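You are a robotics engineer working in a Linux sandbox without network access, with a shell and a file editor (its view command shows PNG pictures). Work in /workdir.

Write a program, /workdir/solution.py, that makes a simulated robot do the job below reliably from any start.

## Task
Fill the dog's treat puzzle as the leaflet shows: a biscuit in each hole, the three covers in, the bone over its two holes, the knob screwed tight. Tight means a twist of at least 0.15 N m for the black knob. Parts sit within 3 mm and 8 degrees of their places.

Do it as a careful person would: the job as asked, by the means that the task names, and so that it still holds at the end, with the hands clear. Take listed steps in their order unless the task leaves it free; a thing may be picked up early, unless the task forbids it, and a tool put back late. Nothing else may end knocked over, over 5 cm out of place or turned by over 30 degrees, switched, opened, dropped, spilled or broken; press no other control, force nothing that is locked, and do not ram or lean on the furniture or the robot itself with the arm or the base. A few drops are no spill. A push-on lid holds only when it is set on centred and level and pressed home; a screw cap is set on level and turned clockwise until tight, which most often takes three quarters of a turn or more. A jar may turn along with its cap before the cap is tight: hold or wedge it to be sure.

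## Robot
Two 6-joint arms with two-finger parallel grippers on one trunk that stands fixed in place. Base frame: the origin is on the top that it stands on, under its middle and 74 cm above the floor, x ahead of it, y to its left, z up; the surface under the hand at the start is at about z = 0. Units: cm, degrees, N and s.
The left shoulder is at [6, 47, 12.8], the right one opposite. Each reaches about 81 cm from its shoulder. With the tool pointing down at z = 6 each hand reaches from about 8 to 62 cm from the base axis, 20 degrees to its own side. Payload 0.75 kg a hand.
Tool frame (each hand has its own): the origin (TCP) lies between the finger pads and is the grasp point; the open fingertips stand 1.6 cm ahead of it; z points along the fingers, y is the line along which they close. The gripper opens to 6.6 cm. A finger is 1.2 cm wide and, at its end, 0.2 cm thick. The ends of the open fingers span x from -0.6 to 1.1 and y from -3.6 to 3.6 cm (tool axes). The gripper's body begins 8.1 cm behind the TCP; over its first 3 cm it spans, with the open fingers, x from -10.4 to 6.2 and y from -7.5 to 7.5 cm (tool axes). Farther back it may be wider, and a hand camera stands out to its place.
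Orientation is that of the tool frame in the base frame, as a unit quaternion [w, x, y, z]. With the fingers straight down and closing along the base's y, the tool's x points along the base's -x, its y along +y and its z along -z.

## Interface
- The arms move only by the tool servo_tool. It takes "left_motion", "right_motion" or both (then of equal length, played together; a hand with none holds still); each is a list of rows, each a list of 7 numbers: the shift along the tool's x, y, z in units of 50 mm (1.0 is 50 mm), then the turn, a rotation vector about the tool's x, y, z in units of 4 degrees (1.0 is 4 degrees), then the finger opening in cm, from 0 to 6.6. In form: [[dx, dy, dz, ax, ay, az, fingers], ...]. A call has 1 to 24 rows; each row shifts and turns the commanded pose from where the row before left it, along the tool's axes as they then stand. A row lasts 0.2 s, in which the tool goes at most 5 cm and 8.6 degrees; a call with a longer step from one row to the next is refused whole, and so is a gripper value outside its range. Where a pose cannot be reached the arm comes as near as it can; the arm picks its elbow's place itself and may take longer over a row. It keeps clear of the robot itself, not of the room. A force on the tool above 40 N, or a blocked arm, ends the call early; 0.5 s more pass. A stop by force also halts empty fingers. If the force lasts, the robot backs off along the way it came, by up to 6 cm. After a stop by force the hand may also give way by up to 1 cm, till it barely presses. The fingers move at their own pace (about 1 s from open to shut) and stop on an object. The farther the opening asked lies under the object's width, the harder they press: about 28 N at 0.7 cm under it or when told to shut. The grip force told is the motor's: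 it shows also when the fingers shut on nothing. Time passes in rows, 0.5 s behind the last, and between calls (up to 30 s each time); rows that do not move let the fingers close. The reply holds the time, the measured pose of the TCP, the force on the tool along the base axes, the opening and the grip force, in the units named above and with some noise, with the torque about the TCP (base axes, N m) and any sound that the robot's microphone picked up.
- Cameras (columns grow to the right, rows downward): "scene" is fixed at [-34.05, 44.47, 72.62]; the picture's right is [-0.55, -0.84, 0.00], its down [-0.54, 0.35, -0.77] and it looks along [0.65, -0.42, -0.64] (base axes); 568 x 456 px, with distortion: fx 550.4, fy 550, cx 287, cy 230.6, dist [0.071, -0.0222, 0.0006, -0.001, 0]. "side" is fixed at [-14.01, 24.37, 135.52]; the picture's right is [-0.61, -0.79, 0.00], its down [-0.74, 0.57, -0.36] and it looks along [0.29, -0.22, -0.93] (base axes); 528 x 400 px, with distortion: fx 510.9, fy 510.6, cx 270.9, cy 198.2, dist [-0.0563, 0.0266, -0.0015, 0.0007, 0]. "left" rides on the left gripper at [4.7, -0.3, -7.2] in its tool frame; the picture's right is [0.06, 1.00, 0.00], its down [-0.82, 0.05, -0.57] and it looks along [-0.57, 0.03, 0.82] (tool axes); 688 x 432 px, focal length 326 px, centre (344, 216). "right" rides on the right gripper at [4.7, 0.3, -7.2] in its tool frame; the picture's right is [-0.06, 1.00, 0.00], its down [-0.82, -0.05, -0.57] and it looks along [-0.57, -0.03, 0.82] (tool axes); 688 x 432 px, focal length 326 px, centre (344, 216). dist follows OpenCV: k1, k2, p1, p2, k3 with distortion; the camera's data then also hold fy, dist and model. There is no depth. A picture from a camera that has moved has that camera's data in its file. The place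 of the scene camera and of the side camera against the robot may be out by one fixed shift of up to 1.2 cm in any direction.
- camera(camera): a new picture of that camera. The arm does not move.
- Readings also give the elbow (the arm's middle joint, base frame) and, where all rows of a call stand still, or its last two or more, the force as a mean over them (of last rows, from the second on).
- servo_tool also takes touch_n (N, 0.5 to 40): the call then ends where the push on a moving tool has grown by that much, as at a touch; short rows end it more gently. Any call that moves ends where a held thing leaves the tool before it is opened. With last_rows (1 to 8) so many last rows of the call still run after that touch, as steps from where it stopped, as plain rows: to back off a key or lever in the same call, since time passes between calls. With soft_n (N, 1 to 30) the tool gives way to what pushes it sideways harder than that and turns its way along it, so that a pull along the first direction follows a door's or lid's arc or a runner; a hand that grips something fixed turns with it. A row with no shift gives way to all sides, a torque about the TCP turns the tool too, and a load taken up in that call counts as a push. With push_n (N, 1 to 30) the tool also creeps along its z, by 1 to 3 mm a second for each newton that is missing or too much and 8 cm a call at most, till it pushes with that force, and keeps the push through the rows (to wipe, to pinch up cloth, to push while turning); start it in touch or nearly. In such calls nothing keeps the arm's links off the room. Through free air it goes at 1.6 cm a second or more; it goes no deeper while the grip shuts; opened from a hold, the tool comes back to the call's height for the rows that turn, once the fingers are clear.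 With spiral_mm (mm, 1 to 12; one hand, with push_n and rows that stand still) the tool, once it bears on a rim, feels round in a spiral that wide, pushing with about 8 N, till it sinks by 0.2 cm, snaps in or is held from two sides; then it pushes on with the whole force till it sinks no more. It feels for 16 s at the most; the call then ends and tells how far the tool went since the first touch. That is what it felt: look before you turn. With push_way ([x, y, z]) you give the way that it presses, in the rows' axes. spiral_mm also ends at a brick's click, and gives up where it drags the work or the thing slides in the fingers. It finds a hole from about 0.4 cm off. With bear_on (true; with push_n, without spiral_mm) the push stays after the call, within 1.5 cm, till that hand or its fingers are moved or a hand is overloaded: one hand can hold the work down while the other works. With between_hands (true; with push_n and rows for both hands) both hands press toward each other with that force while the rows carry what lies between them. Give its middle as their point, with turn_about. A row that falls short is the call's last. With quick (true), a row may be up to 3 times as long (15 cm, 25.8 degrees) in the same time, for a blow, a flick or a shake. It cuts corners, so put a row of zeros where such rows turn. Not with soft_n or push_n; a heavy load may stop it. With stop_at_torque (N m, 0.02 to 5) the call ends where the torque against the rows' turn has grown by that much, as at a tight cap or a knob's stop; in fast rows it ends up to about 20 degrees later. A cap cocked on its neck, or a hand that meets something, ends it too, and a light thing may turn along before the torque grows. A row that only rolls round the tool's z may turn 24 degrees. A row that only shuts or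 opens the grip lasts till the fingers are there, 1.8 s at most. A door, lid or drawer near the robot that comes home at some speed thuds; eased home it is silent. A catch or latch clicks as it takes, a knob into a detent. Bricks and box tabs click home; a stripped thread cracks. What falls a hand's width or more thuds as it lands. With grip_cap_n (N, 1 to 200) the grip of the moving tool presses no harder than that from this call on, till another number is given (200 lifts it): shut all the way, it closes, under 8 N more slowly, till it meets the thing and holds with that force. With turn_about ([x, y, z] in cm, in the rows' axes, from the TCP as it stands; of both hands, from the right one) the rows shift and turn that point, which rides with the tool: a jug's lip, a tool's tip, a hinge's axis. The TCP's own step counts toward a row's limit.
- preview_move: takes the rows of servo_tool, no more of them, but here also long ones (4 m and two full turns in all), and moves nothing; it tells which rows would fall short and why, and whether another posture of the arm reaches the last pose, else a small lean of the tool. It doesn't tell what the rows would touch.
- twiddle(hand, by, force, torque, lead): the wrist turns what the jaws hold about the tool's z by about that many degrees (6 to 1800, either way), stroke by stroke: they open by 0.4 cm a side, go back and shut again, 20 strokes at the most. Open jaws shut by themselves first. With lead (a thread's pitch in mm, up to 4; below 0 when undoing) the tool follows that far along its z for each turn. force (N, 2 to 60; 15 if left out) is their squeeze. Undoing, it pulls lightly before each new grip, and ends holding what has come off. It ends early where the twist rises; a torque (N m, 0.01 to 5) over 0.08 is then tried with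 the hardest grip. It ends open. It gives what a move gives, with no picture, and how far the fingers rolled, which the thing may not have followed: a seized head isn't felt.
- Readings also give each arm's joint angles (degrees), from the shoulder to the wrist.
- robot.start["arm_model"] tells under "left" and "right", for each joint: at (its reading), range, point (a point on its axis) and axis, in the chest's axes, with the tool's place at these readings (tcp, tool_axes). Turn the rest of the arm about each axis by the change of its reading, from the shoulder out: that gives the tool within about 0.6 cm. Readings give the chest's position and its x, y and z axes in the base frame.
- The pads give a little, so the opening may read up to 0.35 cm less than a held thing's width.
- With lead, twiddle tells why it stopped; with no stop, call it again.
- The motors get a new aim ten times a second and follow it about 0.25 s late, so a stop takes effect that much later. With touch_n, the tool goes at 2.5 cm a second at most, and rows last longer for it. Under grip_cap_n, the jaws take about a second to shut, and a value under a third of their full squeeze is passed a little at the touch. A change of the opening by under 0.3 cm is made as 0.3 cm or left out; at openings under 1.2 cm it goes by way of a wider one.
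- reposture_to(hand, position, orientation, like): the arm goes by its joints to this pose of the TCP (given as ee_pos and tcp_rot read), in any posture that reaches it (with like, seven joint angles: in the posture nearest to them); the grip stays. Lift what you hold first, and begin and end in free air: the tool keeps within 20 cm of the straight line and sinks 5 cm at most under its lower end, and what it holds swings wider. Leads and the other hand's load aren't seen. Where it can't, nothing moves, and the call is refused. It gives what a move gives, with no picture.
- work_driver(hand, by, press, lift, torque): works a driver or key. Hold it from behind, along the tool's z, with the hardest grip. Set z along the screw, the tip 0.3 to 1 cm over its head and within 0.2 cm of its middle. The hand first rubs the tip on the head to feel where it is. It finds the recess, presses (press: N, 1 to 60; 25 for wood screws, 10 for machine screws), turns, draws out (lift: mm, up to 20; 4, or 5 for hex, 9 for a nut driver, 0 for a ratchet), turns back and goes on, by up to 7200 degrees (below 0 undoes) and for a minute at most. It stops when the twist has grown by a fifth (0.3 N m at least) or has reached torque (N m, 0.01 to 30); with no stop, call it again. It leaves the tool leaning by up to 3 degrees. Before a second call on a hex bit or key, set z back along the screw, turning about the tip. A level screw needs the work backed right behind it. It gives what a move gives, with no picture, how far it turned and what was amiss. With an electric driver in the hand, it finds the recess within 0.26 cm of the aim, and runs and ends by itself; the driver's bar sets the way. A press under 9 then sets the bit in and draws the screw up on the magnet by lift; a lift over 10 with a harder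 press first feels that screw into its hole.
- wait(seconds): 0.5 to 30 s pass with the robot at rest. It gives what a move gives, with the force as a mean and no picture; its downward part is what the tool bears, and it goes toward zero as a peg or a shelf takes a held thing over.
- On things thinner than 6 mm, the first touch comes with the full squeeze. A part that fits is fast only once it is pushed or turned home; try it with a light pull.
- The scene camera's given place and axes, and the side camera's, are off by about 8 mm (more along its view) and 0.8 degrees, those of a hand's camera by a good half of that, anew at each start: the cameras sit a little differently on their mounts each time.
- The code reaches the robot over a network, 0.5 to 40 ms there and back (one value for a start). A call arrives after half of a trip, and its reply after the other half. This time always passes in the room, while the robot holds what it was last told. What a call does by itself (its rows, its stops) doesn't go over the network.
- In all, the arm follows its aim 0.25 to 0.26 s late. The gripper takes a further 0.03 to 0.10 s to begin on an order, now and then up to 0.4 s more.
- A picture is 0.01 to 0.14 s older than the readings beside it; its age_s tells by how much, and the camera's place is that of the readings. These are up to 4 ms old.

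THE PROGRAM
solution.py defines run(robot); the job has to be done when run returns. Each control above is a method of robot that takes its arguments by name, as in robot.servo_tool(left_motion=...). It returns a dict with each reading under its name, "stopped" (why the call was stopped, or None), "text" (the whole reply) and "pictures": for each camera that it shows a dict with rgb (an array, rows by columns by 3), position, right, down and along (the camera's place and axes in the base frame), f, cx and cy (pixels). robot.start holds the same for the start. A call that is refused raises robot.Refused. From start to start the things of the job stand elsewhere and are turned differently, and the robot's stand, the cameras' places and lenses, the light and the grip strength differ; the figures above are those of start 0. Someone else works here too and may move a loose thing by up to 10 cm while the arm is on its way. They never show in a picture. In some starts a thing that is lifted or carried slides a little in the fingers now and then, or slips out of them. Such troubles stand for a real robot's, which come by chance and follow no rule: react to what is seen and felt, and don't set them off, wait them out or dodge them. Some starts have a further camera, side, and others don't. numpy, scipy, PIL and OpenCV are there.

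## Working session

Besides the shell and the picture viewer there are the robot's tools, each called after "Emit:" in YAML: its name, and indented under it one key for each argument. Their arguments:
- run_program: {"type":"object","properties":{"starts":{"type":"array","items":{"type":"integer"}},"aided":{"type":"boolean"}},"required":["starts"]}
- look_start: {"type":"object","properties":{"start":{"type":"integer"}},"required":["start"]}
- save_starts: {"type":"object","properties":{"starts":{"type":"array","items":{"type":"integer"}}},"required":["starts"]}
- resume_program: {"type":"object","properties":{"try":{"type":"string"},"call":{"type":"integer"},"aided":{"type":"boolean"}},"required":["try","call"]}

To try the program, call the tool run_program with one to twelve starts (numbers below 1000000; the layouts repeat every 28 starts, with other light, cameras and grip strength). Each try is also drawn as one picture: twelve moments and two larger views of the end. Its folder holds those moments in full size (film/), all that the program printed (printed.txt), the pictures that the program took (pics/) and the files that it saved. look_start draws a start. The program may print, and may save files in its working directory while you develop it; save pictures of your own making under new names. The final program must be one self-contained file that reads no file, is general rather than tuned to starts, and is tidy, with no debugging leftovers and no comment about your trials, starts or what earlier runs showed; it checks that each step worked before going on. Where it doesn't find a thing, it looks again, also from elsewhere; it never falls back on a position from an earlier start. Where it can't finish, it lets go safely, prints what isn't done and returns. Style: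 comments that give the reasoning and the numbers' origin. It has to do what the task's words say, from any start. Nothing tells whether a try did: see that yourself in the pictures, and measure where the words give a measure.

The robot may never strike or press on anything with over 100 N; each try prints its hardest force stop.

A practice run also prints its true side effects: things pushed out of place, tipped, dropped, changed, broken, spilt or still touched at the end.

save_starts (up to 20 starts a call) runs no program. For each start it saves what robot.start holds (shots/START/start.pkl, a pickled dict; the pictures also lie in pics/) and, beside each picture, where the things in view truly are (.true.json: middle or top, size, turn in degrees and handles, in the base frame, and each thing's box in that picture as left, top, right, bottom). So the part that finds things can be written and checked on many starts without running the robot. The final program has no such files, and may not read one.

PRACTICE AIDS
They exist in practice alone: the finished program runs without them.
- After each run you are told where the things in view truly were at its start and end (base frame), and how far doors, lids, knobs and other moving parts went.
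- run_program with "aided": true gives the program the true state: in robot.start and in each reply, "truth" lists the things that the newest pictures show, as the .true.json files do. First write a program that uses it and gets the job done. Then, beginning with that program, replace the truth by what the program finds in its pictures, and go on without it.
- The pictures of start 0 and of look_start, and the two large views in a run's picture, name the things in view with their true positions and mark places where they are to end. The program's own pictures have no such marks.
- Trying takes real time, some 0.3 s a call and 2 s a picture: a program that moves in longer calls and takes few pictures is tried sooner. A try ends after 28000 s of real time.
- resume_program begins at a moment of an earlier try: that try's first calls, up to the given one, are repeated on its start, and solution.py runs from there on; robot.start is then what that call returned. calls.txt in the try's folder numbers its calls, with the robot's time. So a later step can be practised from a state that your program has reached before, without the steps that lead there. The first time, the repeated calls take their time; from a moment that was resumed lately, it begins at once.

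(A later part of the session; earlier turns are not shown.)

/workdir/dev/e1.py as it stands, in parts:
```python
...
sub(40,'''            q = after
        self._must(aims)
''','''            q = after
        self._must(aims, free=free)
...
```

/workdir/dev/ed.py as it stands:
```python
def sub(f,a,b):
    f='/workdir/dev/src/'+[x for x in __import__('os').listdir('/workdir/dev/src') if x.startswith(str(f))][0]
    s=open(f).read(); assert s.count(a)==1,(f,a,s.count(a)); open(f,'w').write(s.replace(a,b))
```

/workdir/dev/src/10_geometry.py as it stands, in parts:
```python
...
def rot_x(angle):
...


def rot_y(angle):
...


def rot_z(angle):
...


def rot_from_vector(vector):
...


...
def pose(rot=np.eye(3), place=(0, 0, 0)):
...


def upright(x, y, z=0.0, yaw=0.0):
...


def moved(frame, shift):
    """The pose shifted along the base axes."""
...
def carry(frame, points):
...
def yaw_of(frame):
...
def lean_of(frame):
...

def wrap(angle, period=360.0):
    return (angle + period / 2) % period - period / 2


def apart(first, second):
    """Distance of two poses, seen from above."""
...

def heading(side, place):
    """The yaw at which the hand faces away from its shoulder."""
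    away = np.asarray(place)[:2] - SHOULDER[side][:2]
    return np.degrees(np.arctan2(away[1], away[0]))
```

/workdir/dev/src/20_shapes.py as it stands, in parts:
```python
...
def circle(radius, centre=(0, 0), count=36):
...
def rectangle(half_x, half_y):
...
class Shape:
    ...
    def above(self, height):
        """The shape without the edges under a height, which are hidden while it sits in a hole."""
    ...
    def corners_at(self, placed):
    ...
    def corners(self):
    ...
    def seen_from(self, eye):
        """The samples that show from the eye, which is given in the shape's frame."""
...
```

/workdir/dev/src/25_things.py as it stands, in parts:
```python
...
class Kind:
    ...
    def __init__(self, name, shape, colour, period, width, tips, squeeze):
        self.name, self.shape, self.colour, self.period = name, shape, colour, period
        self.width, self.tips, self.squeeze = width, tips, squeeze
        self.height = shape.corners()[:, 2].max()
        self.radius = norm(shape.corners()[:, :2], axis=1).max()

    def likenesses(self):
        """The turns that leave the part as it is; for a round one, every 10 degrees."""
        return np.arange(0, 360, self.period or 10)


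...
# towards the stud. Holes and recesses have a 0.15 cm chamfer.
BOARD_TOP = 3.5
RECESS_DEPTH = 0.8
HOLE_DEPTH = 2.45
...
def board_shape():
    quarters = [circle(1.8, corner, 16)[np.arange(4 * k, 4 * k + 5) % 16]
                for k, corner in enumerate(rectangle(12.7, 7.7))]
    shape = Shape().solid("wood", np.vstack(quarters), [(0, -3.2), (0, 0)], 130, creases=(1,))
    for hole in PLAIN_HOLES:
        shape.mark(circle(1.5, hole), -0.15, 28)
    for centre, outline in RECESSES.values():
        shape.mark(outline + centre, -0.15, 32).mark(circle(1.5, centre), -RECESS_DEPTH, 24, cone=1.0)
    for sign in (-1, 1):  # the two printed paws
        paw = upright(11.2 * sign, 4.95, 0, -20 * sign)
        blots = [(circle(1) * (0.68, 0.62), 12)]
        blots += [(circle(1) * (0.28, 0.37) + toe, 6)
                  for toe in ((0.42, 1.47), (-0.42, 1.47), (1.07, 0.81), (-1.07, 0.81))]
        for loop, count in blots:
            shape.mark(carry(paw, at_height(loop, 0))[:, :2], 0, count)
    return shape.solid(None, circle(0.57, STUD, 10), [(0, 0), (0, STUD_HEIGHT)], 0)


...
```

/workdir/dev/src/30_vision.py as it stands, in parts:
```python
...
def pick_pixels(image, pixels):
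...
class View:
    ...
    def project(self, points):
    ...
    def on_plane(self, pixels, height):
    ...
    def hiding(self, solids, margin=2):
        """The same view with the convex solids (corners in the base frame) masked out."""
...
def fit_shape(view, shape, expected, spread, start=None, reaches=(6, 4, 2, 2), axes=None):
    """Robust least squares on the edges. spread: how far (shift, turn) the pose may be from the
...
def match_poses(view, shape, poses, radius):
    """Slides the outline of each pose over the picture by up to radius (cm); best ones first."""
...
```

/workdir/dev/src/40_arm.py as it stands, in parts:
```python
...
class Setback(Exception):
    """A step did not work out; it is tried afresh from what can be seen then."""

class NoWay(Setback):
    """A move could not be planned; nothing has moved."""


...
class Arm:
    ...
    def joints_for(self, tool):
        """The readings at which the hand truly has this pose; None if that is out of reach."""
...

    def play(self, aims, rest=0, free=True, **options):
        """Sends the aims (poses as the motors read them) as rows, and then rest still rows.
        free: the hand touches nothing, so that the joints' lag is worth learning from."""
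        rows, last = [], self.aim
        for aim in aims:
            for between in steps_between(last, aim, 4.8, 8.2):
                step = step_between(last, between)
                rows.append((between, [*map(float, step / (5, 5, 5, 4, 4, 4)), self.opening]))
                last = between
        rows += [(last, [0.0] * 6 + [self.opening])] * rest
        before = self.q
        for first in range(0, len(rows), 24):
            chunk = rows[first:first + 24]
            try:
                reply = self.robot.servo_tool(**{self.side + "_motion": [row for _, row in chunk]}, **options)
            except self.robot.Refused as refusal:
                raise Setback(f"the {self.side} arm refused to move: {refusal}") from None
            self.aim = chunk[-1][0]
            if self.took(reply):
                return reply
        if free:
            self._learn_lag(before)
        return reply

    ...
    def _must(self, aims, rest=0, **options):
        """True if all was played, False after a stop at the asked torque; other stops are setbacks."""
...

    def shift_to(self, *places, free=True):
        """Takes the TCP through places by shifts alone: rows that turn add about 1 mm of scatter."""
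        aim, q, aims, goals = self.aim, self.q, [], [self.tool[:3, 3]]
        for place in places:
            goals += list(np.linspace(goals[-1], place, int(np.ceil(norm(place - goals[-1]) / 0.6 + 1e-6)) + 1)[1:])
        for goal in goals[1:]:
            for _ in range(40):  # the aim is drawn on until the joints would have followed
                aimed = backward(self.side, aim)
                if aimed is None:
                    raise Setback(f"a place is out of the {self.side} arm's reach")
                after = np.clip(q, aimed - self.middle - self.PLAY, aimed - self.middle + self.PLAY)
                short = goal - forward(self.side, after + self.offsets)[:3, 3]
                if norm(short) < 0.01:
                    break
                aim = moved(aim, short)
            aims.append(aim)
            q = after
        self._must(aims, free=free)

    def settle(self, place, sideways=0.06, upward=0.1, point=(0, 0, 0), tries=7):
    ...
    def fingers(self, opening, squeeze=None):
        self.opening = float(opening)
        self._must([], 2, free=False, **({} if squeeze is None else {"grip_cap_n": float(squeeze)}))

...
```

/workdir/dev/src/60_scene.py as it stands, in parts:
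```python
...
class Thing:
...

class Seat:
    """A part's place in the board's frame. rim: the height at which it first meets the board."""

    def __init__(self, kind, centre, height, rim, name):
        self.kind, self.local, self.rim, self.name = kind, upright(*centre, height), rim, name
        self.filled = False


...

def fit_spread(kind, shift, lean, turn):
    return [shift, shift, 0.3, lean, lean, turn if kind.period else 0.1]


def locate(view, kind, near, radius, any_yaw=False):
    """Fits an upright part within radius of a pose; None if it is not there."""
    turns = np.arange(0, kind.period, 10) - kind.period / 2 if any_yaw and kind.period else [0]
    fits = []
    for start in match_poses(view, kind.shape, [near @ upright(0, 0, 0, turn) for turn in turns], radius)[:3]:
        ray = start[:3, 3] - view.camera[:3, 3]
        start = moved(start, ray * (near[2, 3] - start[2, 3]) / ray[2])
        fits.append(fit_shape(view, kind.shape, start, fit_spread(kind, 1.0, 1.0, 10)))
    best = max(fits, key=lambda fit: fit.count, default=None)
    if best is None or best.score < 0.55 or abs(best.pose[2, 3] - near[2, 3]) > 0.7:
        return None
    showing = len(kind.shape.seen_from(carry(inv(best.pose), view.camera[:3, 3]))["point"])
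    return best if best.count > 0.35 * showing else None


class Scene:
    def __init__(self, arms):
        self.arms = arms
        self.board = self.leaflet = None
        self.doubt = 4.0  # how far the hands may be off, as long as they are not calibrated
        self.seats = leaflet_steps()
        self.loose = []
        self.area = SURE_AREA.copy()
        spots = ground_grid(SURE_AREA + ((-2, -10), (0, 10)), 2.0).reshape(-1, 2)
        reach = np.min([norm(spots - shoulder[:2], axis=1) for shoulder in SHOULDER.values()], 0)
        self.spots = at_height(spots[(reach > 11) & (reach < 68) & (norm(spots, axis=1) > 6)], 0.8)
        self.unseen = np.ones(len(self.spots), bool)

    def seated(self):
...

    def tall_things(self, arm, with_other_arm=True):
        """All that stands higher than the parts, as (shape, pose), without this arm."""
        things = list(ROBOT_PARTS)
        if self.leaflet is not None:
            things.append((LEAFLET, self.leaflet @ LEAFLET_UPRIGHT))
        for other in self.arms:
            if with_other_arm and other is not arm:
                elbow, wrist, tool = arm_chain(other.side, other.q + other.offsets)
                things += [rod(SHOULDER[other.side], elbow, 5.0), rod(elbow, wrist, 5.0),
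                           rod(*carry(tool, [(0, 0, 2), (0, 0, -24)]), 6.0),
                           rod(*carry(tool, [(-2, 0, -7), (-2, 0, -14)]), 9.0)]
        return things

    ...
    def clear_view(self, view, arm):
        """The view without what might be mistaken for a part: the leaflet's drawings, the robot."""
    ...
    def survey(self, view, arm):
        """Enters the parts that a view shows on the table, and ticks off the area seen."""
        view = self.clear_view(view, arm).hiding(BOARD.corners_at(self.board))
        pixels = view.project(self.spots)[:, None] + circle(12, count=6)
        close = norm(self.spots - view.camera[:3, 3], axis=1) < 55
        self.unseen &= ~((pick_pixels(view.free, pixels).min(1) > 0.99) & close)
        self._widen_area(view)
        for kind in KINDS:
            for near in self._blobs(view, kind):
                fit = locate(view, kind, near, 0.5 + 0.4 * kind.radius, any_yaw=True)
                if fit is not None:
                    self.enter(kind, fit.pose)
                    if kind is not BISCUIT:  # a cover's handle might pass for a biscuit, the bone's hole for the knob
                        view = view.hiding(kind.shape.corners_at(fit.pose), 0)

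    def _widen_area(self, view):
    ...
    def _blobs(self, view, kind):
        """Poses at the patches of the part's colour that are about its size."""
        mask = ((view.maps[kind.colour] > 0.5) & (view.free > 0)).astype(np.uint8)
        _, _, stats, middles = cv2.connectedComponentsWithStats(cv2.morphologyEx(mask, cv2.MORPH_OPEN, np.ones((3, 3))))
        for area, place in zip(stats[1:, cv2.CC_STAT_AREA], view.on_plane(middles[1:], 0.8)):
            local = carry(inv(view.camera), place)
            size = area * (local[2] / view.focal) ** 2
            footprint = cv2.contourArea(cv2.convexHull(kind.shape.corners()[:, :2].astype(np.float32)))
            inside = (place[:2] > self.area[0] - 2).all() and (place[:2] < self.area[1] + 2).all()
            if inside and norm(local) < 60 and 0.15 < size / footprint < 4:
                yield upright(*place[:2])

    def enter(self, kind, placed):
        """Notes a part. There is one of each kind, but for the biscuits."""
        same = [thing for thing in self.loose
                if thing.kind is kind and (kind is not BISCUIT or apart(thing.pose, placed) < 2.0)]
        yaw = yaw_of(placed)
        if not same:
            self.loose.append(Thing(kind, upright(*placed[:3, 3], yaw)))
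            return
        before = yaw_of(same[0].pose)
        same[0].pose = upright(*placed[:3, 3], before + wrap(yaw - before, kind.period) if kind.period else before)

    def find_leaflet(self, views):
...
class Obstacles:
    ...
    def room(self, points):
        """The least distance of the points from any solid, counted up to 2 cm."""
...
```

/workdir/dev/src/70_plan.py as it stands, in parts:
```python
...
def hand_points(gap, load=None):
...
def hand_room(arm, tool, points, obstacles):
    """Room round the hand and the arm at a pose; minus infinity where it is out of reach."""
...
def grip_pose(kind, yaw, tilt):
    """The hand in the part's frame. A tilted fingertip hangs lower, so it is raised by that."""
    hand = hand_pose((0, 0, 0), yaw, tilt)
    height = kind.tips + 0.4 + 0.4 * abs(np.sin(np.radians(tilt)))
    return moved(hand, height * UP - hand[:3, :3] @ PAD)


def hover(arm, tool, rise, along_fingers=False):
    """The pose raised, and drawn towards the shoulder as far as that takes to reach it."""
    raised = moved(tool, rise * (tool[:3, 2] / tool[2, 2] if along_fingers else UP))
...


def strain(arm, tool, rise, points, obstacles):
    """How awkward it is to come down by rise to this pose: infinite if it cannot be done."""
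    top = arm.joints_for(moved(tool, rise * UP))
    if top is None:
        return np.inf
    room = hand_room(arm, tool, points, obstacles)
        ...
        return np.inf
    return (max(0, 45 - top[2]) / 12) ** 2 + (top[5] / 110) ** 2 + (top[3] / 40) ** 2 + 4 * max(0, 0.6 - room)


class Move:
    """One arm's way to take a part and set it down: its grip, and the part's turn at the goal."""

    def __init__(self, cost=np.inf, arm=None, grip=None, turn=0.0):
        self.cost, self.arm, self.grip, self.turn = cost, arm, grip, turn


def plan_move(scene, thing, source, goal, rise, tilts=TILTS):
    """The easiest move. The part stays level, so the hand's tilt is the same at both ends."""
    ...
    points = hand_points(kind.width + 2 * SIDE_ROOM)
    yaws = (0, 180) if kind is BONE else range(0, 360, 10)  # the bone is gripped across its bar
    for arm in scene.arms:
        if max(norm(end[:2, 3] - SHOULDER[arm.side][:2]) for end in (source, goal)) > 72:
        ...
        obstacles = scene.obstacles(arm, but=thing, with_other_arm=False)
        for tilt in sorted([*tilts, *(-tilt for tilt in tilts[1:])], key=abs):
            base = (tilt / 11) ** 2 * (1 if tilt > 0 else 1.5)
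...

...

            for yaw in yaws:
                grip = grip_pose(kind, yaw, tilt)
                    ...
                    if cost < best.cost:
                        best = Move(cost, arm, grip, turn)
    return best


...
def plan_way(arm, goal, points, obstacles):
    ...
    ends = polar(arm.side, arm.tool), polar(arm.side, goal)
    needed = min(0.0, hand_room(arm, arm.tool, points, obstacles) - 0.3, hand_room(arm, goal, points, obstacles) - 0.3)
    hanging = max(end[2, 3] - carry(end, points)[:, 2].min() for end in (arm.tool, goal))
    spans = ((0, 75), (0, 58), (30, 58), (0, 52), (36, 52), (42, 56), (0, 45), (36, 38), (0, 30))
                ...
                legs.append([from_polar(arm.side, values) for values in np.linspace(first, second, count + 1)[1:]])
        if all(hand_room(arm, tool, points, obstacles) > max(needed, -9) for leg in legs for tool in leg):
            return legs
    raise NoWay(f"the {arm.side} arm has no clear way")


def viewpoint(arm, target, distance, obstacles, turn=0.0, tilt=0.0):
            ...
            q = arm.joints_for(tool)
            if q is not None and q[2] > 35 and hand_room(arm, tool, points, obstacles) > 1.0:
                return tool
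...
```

```bash
cd /workdir/dev; export OMP_NUM_THREADS=1
python - <<'E'
from ed import sub
sub(40,'''class NoWay(Setback):
    """A move could not be planned; nothing has moved."""
''','''class Stuck(Exception):
    """The job cannot be finished."""
''')
sub(40,'''    def shift_to(self, *places, free=True):''','''    def shift_to(self, *places):''')
sub(40,'''            for _ in range(40):  # the aim is drawn on until the joints would have followed''','''            for _ in range(80):  # the aim is drawn on, by half steps, until the joints would have followed''')
sub(40,'''aim = moved(aim, short)''','''aim = moved(aim, 0.5 * short)''')
sub(40,'''        self._must(aims, free=free)
''','''        self._must(aims)
''')
sub(40,'''        free: the hand touches nothing, so that the joints' lag is worth learning from."""''','''        learn: the load on the joints is a lasting one, so that their lag is worth keeping."""''')
sub(40,'def play(self, aims, rest=0, free=True, **options):','def play(self, aims, rest=0, learn=True, **options):')
sub(40,'        if free:\n','        if learn:\n')
sub(40,'self._must([], 2, free=False,','self._must([], 2, learn=False,')
sub(10,'''def wrap(angle''','''def levelled(frame):
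    return upright(*frame[:3, 3], yaw_of(frame))


def pivoted(frame, rot, point):
    """The pose turned about a point; rot and point are in the axes that the pose is given in."""
    return pose(rot, point - rot @ point) @ frame


def wrap(angle''')
sub(25,'''    def likenesses(self):''','''    def lowest(self, placed):
        return carry(placed, self.shape.corners())[:, 2].min()

    def likenesses(self):''')
sub(25,'''        self.radius = norm(shape.corners()[:, :2], axis=1).max()
''','''        self.radius = norm(shape.corners()[:, :2], axis=1).max()
        self.footprint = cv2.contourArea(cv2.convexHull(shape.corners()[:, :2].astype(np.float32)))
''')

# ---- scene
sub(60,'''def fit_spread(kind, shift, lean, turn):
    return [shift, shift, 0.3, lean, lean, turn if kind.period else 0.1]


def locate(view, kind, near, radius, any_yaw=False):
    """Fits an upright part within radius of a pose; None if it is not there."""
    turns = np.arange(0, kind.period, 10) - kind.period / 2 if any_yaw and kind.period else [0]
    fits = []
    for start in match_poses(view, kind.shape, [near @ upright(0, 0, 0, turn) for turn in turns], radius)[:3]:
        ray = start[:3, 3] - view.camera[:3, 3]
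        start = moved(start, ray * (near[2, 3] - start[2, 3]) / ray[2])
        fits.append(fit_shape(view, kind.shape, start, fit_spread(kind, 1.0, 1.0, 10)))
    best = max(fits, key=lambda fit: fit.count, default=None)
    if best is None or best.score < 0.55 or abs(best.pose[2, 3] - near[2, 3]) > 0.7:
        return None
    showing = len(kind.shape.seen_from(carry(inv(best.pose), view.camera[:3, 3]))["point"])
    return best if best.count > 0.35 * showing else None
''','''def best_sighting(view, kind, fits, least_score, least_share):
    """The pose that most edges agree with, if they are enough of those in view and of all that face the camera."""
    best = max(fits, key=lambda fit: fit.count * fit.score, default=None)
    if best is None or best.score < least_score:
        return None
    facing = len(kind.shape.seen_from(carry(inv(best.pose), view.camera[:3, 3]))["point"])
    return best.pose if best.count > least_share * facing else None


def locate(view, kind, near, radius, any_yaw=False):
    """The pose of a part within radius of a known one; None if it is not there."""
    turns = np.arange(0, kind.period, 10) - kind.period / 2 if any_yaw and kind.period else [0]
    depth, lean = (0.3, 1.0) if lean_of(near) < 1 else (0.7, 8.0)
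    fits = []
    for start in match_poses(view, kind.shape, [near @ upright(0, 0, 0, turn) for turn in turns], radius)[:3]:
        ray = start[:3, 3] - view.camera[:3, 3]
        start = moved(start, ray * (near[2, 3] - start[2, 3]) / ray[2])
        fits.append(fit_shape(view, kind.shape, start, [1, 1, depth, lean, lean, 10 if kind.period else 0.1]))
    return best_sighting(view, kind, [fit for fit in fits if abs(fit.pose[2, 3] - near[2, 3]) < 0.4 + depth], 0.55, 0.35)


def locate_fallen(view, kind, place):
    """The pose of a part that lies any way up, with its middle about at the place; or None."""
    # Biscuit and bone are the same either way up; an overturned cover rests at 125 degrees.
    leans = (20, 45, 90) if kind in (BISCUIT, BONE) else (20, 45, 90, 125, 180)
    tips = [np.eye(3)] + [rot_z(way) @ rot_y(lean) @ rot_z(-way) for lean in leans for way in range(0, 360, 30)]
    turned = [tip @ rot_z(turn) for tip in tips for turn in range(0, kind.period or 1, 15)]
    eye = view.camera[:3, 3]
    middles = [place + (eye - place) * rise / (eye - place)[2] for rise in (0, 1.5)]
    poses = [pose(rot, middle - rot[:, 2] * kind.height / 2) for rot in turned for middle in middles]
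    fits = [fit_shape(view, kind.shape, start, [2, 2, 2, 25, 25, 25 if kind.period else 0.1], reaches=(10, 8, 6, 4, 2, 2))
            for start in match_poses(view, kind.shape, poses, 0.6 + 0.3 * kind.radius)[:30]]
    return best_sighting(view, kind, [fit for fit in fits if -0.6 < kind.lowest(fit.pose) < 7], 0.6, 0.45)
''')
sub(60,'''        self.loose = []
''','''        self.loose = []
        self.fallen = set()  # kinds of which a part has left the fingers and not been found again
''')
sub(60,'''    def tall_things(self''','''    def count(self, kind):
        return sum(thing.kind is kind for thing in self.loose + self.seated())

    def on_board(self, points):
        return (abs(carry(inv(self.board), points)[..., :2]) < BOARD_HALF).all(-1)

    def distrust(self, place, radius):
        """Marks the table round a place as having to be looked at again."""
        self.unseen |= norm(self.spots[:, :2] - place[:2], axis=1) < radius

    def tall_things(self''')
sub(25,'''BOARD_TOP = 3.5
''','''BOARD_HALF = np.array([14.5, 9.5])
BOARD_TOP = 3.5
''')
sub(25,'rectangle(12.7, 7.7))]','rectangle(*BOARD_HALF - 1.8))]')
sub(60,'''        view = self.clear_view(view, arm).hiding(BOARD.corners_at(self.board))
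        pixels = view.project(self.spots)[:, None] + circle(12, count=6)
        close = norm(self.spots - view.camera[:3, 3], axis=1) < 55
        self.unseen &= ~((pick_pixels(view.free, pixels).min(1) > 0.99) & close)
        self._widen_area(view)
        for kind in KINDS:
            for near in self._blobs(view, kind):
                fit = locate(view, kind, near, 0.5 + 0.4 * kind.radius, any_yaw=True)
                if fit is not None:
                    self.enter(kind, fit.pose)
                    if kind is not BISCUIT:  # a cover's handle might pass for a biscuit, the bone's hole for the knob
                        view = view.hiding(kind.shape.corners_at(fit.pose), 0)
''','''        whole = self.clear_view(view, arm)
        view = whole.hiding(BOARD.corners_at(self.board))
        on_board = self.on_board(self.spots)
        pixels = view.project(self.spots + BOARD_TOP * np.outer(on_board, UP))[:, None] + circle(12, count=6)
        shown = np.where(on_board, *(pick_pixels(each.free, pixels).min(1) > 0.99 for each in (whole, view)))
        self.unseen &= ~(shown & (norm(self.spots - view.camera[:3, 3], axis=1) < 55))
        self._widen_area(view)
        view = view.hiding(solids_of(thing for thing in self.loose if lean_of(thing.pose) > 1))
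        for kind in KINDS:
            for place in self._blobs(view, kind) if kind not in self.fallen else ():
                found = locate(view, kind, upright(*place[:2]), 0.5 + 0.4 * kind.radius, any_yaw=True)
                if found is not None:
                    self.enter(kind, levelled(found))
                    if kind is not BISCUIT:  # a cover's handle might pass for a biscuit, the bone's hole for the knob
                        view = view.hiding(kind.shape.corners_at(found), 0)

    def suspects(self, view, arm, kind):
        """Places, on the table or on the board, with a part's colour that no known part accounts for."""
        known = [thing for thing in self.loose + self.seated() if thing.kind is kind or thing.kind in RECESSES]
        return self._blobs(self.clear_view(view, arm).hiding(solids_of(known), 4), kind)
''')
sub(60,'''        """Poses at the patches of the part's colour that are about its size."""
''','''        """Places of the patches of the part's colour that are about its size, the best fitting first."""
''')
sub(60,'''        for area, place in zip(stats[1:, cv2.CC_STAT_AREA], view.on_plane(middles[1:], 0.8)):
            local = carry(inv(view.camera), place)
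            size = area * (local[2] / view.focal) ** 2
            footprint = cv2.contourArea(cv2.convexHull(kind.shape.corners()[:, :2].astype(np.float32)))
            inside = (place[:2] > self.area[0] - 2).all() and (place[:2] < self.area[1] + 2).all()
            if inside and norm(local) < 60 and 0.15 < size / footprint < 4:
                yield upright(*place[:2])

    def enter(self, kind, placed):
        """Notes a part. There is one of each kind, but for the biscuits."""
        same = [thing for thing in self.loose
                if thing.kind is kind and (kind is not BISCUIT or apart(thing.pose, placed) < 2.0)]
        yaw = yaw_of(placed)
        if not same:
            self.loose.append(Thing(kind, upright(*placed[:3, 3], yaw)))
            return
        before = yaw_of(same[0].pose)
        same[0].pose = upright(*placed[:3, 3], before + wrap(yaw - before, kind.period) if kind.period else before)
''','''        high, low = view.on_plane(middles[1:], BOARD_TOP + 0.8), view.on_plane(middles[1:], 0.8)
        places = np.where(self.on_board(high)[:, None], high, low)
        local = carry(inv(view.camera), places)
        sizes = stats[1:, cv2.CC_STAT_AREA] * (local[:, 2] / view.focal) ** 2 / kind.footprint
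        inside = ((places[:, :2] > self.area[0] - 2) & (places[:, :2] < self.area[1] + 2)).all(1)
        fitting = inside & (norm(local, axis=1) < 60) & (sizes > 0.15) & (sizes < 4)
        return places[fitting][np.argsort(abs(np.log(sizes[fitting])))]

    def enter(self, kind, placed):
        """Notes a part. There is one of each kind, but for the biscuits."""
        if kind in (BISCUIT, BONE) and placed[2, 2] < 0:
            placed = placed @ pose(rot_x(180), kind.height * UP)
        if lean_of(placed) < 3.5:  # less than this is the picture's error, as is a part deep in the table
            placed = levelled(moved(placed, max(0, -0.25 - placed[2, 3]) * UP))
        for thing in self.loose:
            if thing.kind is kind and (kind is not BISCUIT or apart(thing.pose, placed) < 2.0):
                # Of the turns that look alike, the one that keeps a planned grip valid.
                turn = yaw_of(inv(placed) @ thing.pose)
                thing.pose = placed @ upright(0, 0, 0, turn - wrap(turn, kind.period) if kind.period else turn)
                return
        self.loose.append(Thing(kind, placed))

    def seat_miss(self, view, seat):
        """The fit of the seat's part, relative to where it should be."""
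        kind = seat.kind
        shape = kind.shape.above(1.2 if kind is BISCUIT else 0.7) if seat.local[2, 3] < 0 else kind.shape
        expected = self.board @ (upright(*STUD, THREAD_START) if kind is KNOB else seat.local)
        fit = fit_shape(view, shape, expected, [0.3, 0.3, 0.5, 6, 6, 5 if kind.period else 0.1])
        return Fit(inv(expected) @ fit.pose, fit.score, fit.count)
''')
sub(60,'''class Seat:''','''def solids_of(things):
    return [corners for thing in things for corners in thing.kind.shape.corners_at(thing.pose)]


class Seat:''')

# ---- plan
sub(70,'''    top = arm.joints_for(moved(tool, rise * UP))
    if top is None:
''','''    top = arm.joints_for(moved(tool, rise * UP))
    if top is None or top[2] < least_bend:
''')
sub(70,'''def strain(arm, tool, rise, points, obstacles):
    """How awkward it is to come down by rise to this pose: infinite if it cannot be done."""
''','''def strain(arm, tool, rise, points, obstacles, least_bend=34):
    """How awkward it is to come down by rise to this pose: infinite if it cannot be done.
    The elbow's least bend keeps 0.8 cm of reach in hand for what later pictures show."""
''')
sub(70,'(max(0, 45 - top[2]) / 12) ** 2','(max(0, 50 - top[2]) / 10) ** 2')
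sub(70,'''    """One arm's way to take a part and set it down: its grip, and the part's turn at the goal."""

    def __init__(self, cost=np.inf, arm=None, grip=None, turn=0.0):
        self.cost, self.arm, self.grip, self.turn = cost, arm, grip, turn
''','''    """One arm's way to take a part and set it down: its grip, the goal, and the part's turn there."""

    def __init__(self, cost=np.inf, arm=None, grip=None, goal=None, turn=0.0):
        self.cost, self.arm, self.grip, self.goal, self.turn = cost, arm, grip, goal, turn


def cheapest(moves):
    return min(moves, key=lambda move: move.cost, default=Move())


def grip_yaws(kind):
    return (0, 180) if kind is BONE else range(0, 360, 10)  # the bone is gripped across its bar
''')
sub(70,'''def plan_move(scene, thing, source, goal, rise, tilts=TILTS):''','''def plan_move(scene, thing, source, goal, rise):''')
sub(70,'''    yaws = (0, 180) if kind is BONE else range(0, 360, 10)  # the bone is gripped across its bar
''','')
sub(70,'for tilt in sorted([*tilts, *(-tilt for tilt in tilts[1:])], key=abs):','for tilt in sorted([*TILTS, *(-tilt for tilt in TILTS[1:])], key=abs):')
sub(70,'for yaw in yaws:','for yaw in grip_yaws(kind):')
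sub(70,'''                        best = Move(cost, arm, grip, turn)
    return best
''','''                        best = Move(cost, arm, grip, goal, turn)
    return best


def plan_rescue(scene, thing):
    """A grip on an overturned part, from as near to its upper side as the table allows."""
    points, moves = hand_points(thing.kind.width + 2 * SIDE_ROOM), []
    for arm in scene.arms:
        obstacles = scene.obstacles(arm, near_margin=0.0, with_other_arm=False)
        for yaw, tilt in itertools.product(grip_yaws(thing.kind), range(-150, 151, 6)):
            grip = grip_pose(thing.kind, yaw, tilt)
            tool = thing.pose @ grip
            if abs(tool[2, 1]) < 0.3 and tool[2, 2] < -0.55:  # closing about level, fingers down
                moves.append(Move(abs(tilt) / 4 + strain(arm, tool, 1.5, points, obstacles), arm, grip))
    return cheapest(moves)


def plan_release(arm, kind, hold, spot, obstacles):
    """Sets a held part down at a spot, as near to upright as the hand can have it."""
    points, best = hand_points(kind.width + 2 * SIDE_ROOM), Move()
    for lean, turn in itertools.product((0, 15, -15, 35, -35, 60, -60, 90, -90), kind.likenesses()):
        if abs(lean) / 3 < best.cost:
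            goal = spot @ upright(0, 0, 0, turn)
            goal = pivoted(goal, rot_from_vector(lean * (goal @ inv(hold))[:3, 1]), goal[:3, 3])
            goal = moved(goal, -kind.lowest(goal) * UP)
            cost = abs(lean) / 3 + strain(arm, goal @ inv(hold), 1.5, points, obstacles)
            best = cheapest([best, Move(cost, arm, inv(hold), goal)])
    return best


def plan_seating(scene, thing, source, seat):
    # With a biscuit the fingertips go a little way into the recess, which has room for them.
    lowest = 0.2 - BISCUIT.tips - seat.local[2, 3] if seat.kind is BISCUIT else 0.0
    return plan_move(scene, thing, source, scene.board @ seat.local, (lowest, max(seat.rim, 0) + 1.3 - seat.local[2, 3]))


def free_spots(scene, thing, seat):
    """Clear places on the table between a part and its seat, those best reached from both sides first."""
    kind, goal = thing.kind, scene.board @ seat.local
    obstacles = scene.obstacles(None, but=thing, near_margin=1.2, with_other_arm=False)
    reach = np.max([norm(scene.spots[:, :2] - SHOULDER[nearest_side(end[:3, 3])][:2], axis=1)
                    for end in (thing.pose, goal)], 0)
    outline, taken = kind.shape.corners()[::2], []
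    for number in np.argsort(np.maximum(reach, 45) + 0.05 * norm(scene.spots - goal[:3, 3], axis=1) + 5 * scene.unseen):
        place = scene.spots[number]
        inset = min((place[:2] - scene.area[0]).min(), (scene.area[1] - place[:2]).min())
        if reach[number] > 68 or inset < 2 + kind.radius or any(norm(place - old) < 4 for old in taken):
            continue
        spots = [upright(*place[:2], 0, yaw) for yaw in (range(0, 180, 30) if kind is BONE else [0])]
        spots = [spot for spot in spots if obstacles.room(carry(spot, outline)) > 0]
        taken += [place] * bool(spots)
        yield from spots


def plan_stopover(scene, thing, seat, way_to, dead_end=np.inf):
    """The best move to a spot on the table; its cost includes the move from there to the seat,
    or dead_end where there is none. way_to plans the move to a given spot."""
    best = Move()
    for number, spot in enumerate(itertools.islice(free_spots(scene, thing, seat), 80)):
        onward = min(plan_seating(scene, thing, spot, seat).cost, dead_end)
        if onward < best.cost:
            move = way_to(spot)
            move.cost += onward
            best = cheapest([best, move])
        if best.cost < 4 + number / 3:  # the longer the search, the less choosy
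            break
    return best


def plan_fetch(scene, seat):
    """The part to fetch, the move, and whether that ends in the seat rather than on the way to it."""
    things = sorted((thing for thing in scene.loose if thing.kind is seat.kind),
                    key=lambda thing: apart(thing.pose, scene.board @ seat.local))
    things = [thing for thing in things if scene.on_board(thing.pose[:3, 3])] or things  # they may be in the way
    options = [(thing, plan_seating(scene, thing, thing.pose, seat), True) for thing in things]
    for thing in things:
        # A second grip is worth it where the direct move is very awkward.
        if min(move.cost for _, move, _ in options) > (10 if thing is things[0] else 25):
            if lean_of(thing.pose) > 45:
                move = plan_rescue(scene, thing)
            else:
                move = plan_stopover(scene, thing, seat, lambda spot: plan_move(scene, thing, thing.pose, spot, (0, 1.5)))
            move.cost += 6
            options.append((thing, move, False))
    return min(options, key=lambda option: option[1].cost)
''')
sub(70,'''    height = kind.tips + 0.4 + 0.4 * abs(np.sin(np.radians(tilt)))''','''    height = kind.tips + 0.4 + 0.4 * np.sin(np.radians(min(abs(tilt), TILTS[-1])))''')
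sub(70,'''    needed = min(0.0, hand_room(arm, arm.tool, points, obstacles) - 0.3, hand_room(arm, goal, points, obstacles) - 0.3)
''','''    rooms = [(end, np.nan_to_num(hand_room(arm, end, points, obstacles), neginf=-0.5)) for end in (arm.tool, goal)]

    def is_clear(tool):
        """Close to an end that is itself tight, the way may be as tight."""
        needed = min(room - 0.3 + 0.25 * max(0, norm(tool[:3, 3] - end[:3, 3]) - 3) for end, room in rooms)
        return hand_room(arm, tool, points, obstacles) > min(needed, 0)

''')
sub(70,'''        if all(hand_room(arm, tool, points, obstacles) > max(needed, -9) for leg in legs for tool in leg):
            return legs
    raise NoWay(''','''        if all(is_clear(tool) for leg in legs for tool in leg):
            return legs
    raise Setback(''')
sub(70,'''            if q is not None and q[2] > 35 and hand_room''','''            # Neither stretched, nor folded or swung so far that the elbow stands out behind.
            if q is not None and q[2] > 35 and q[1] > -45 and abs(q[0]) < 120 and hand_room''')
sub(70,'''def hover(arm''','''def way_out(arm, rise):
    """The place raised as straight as can be reached, keeping to the slot between the fingers."""
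    tool = arm.tool
    ways = sorted((tool[:3, :3] @ rot_y(angle) @ -UP for angle in range(-60, 61, 2)), key=lambda way: -way[2])
    places = (tool[:3, 3] + rise * way / way[2] for way in ways if way[2] > 0.6)
    return next((place for place in places if arm.joints_for(pose(tool[:3, :3], place)) is not None), None)


def hover(arm''')
sub(10,'''def heading(side''','''def nearest_side(place):
    return "left" if place[1] > 0 else "right"


def heading(side''')
E
```

```text
(no output)
```

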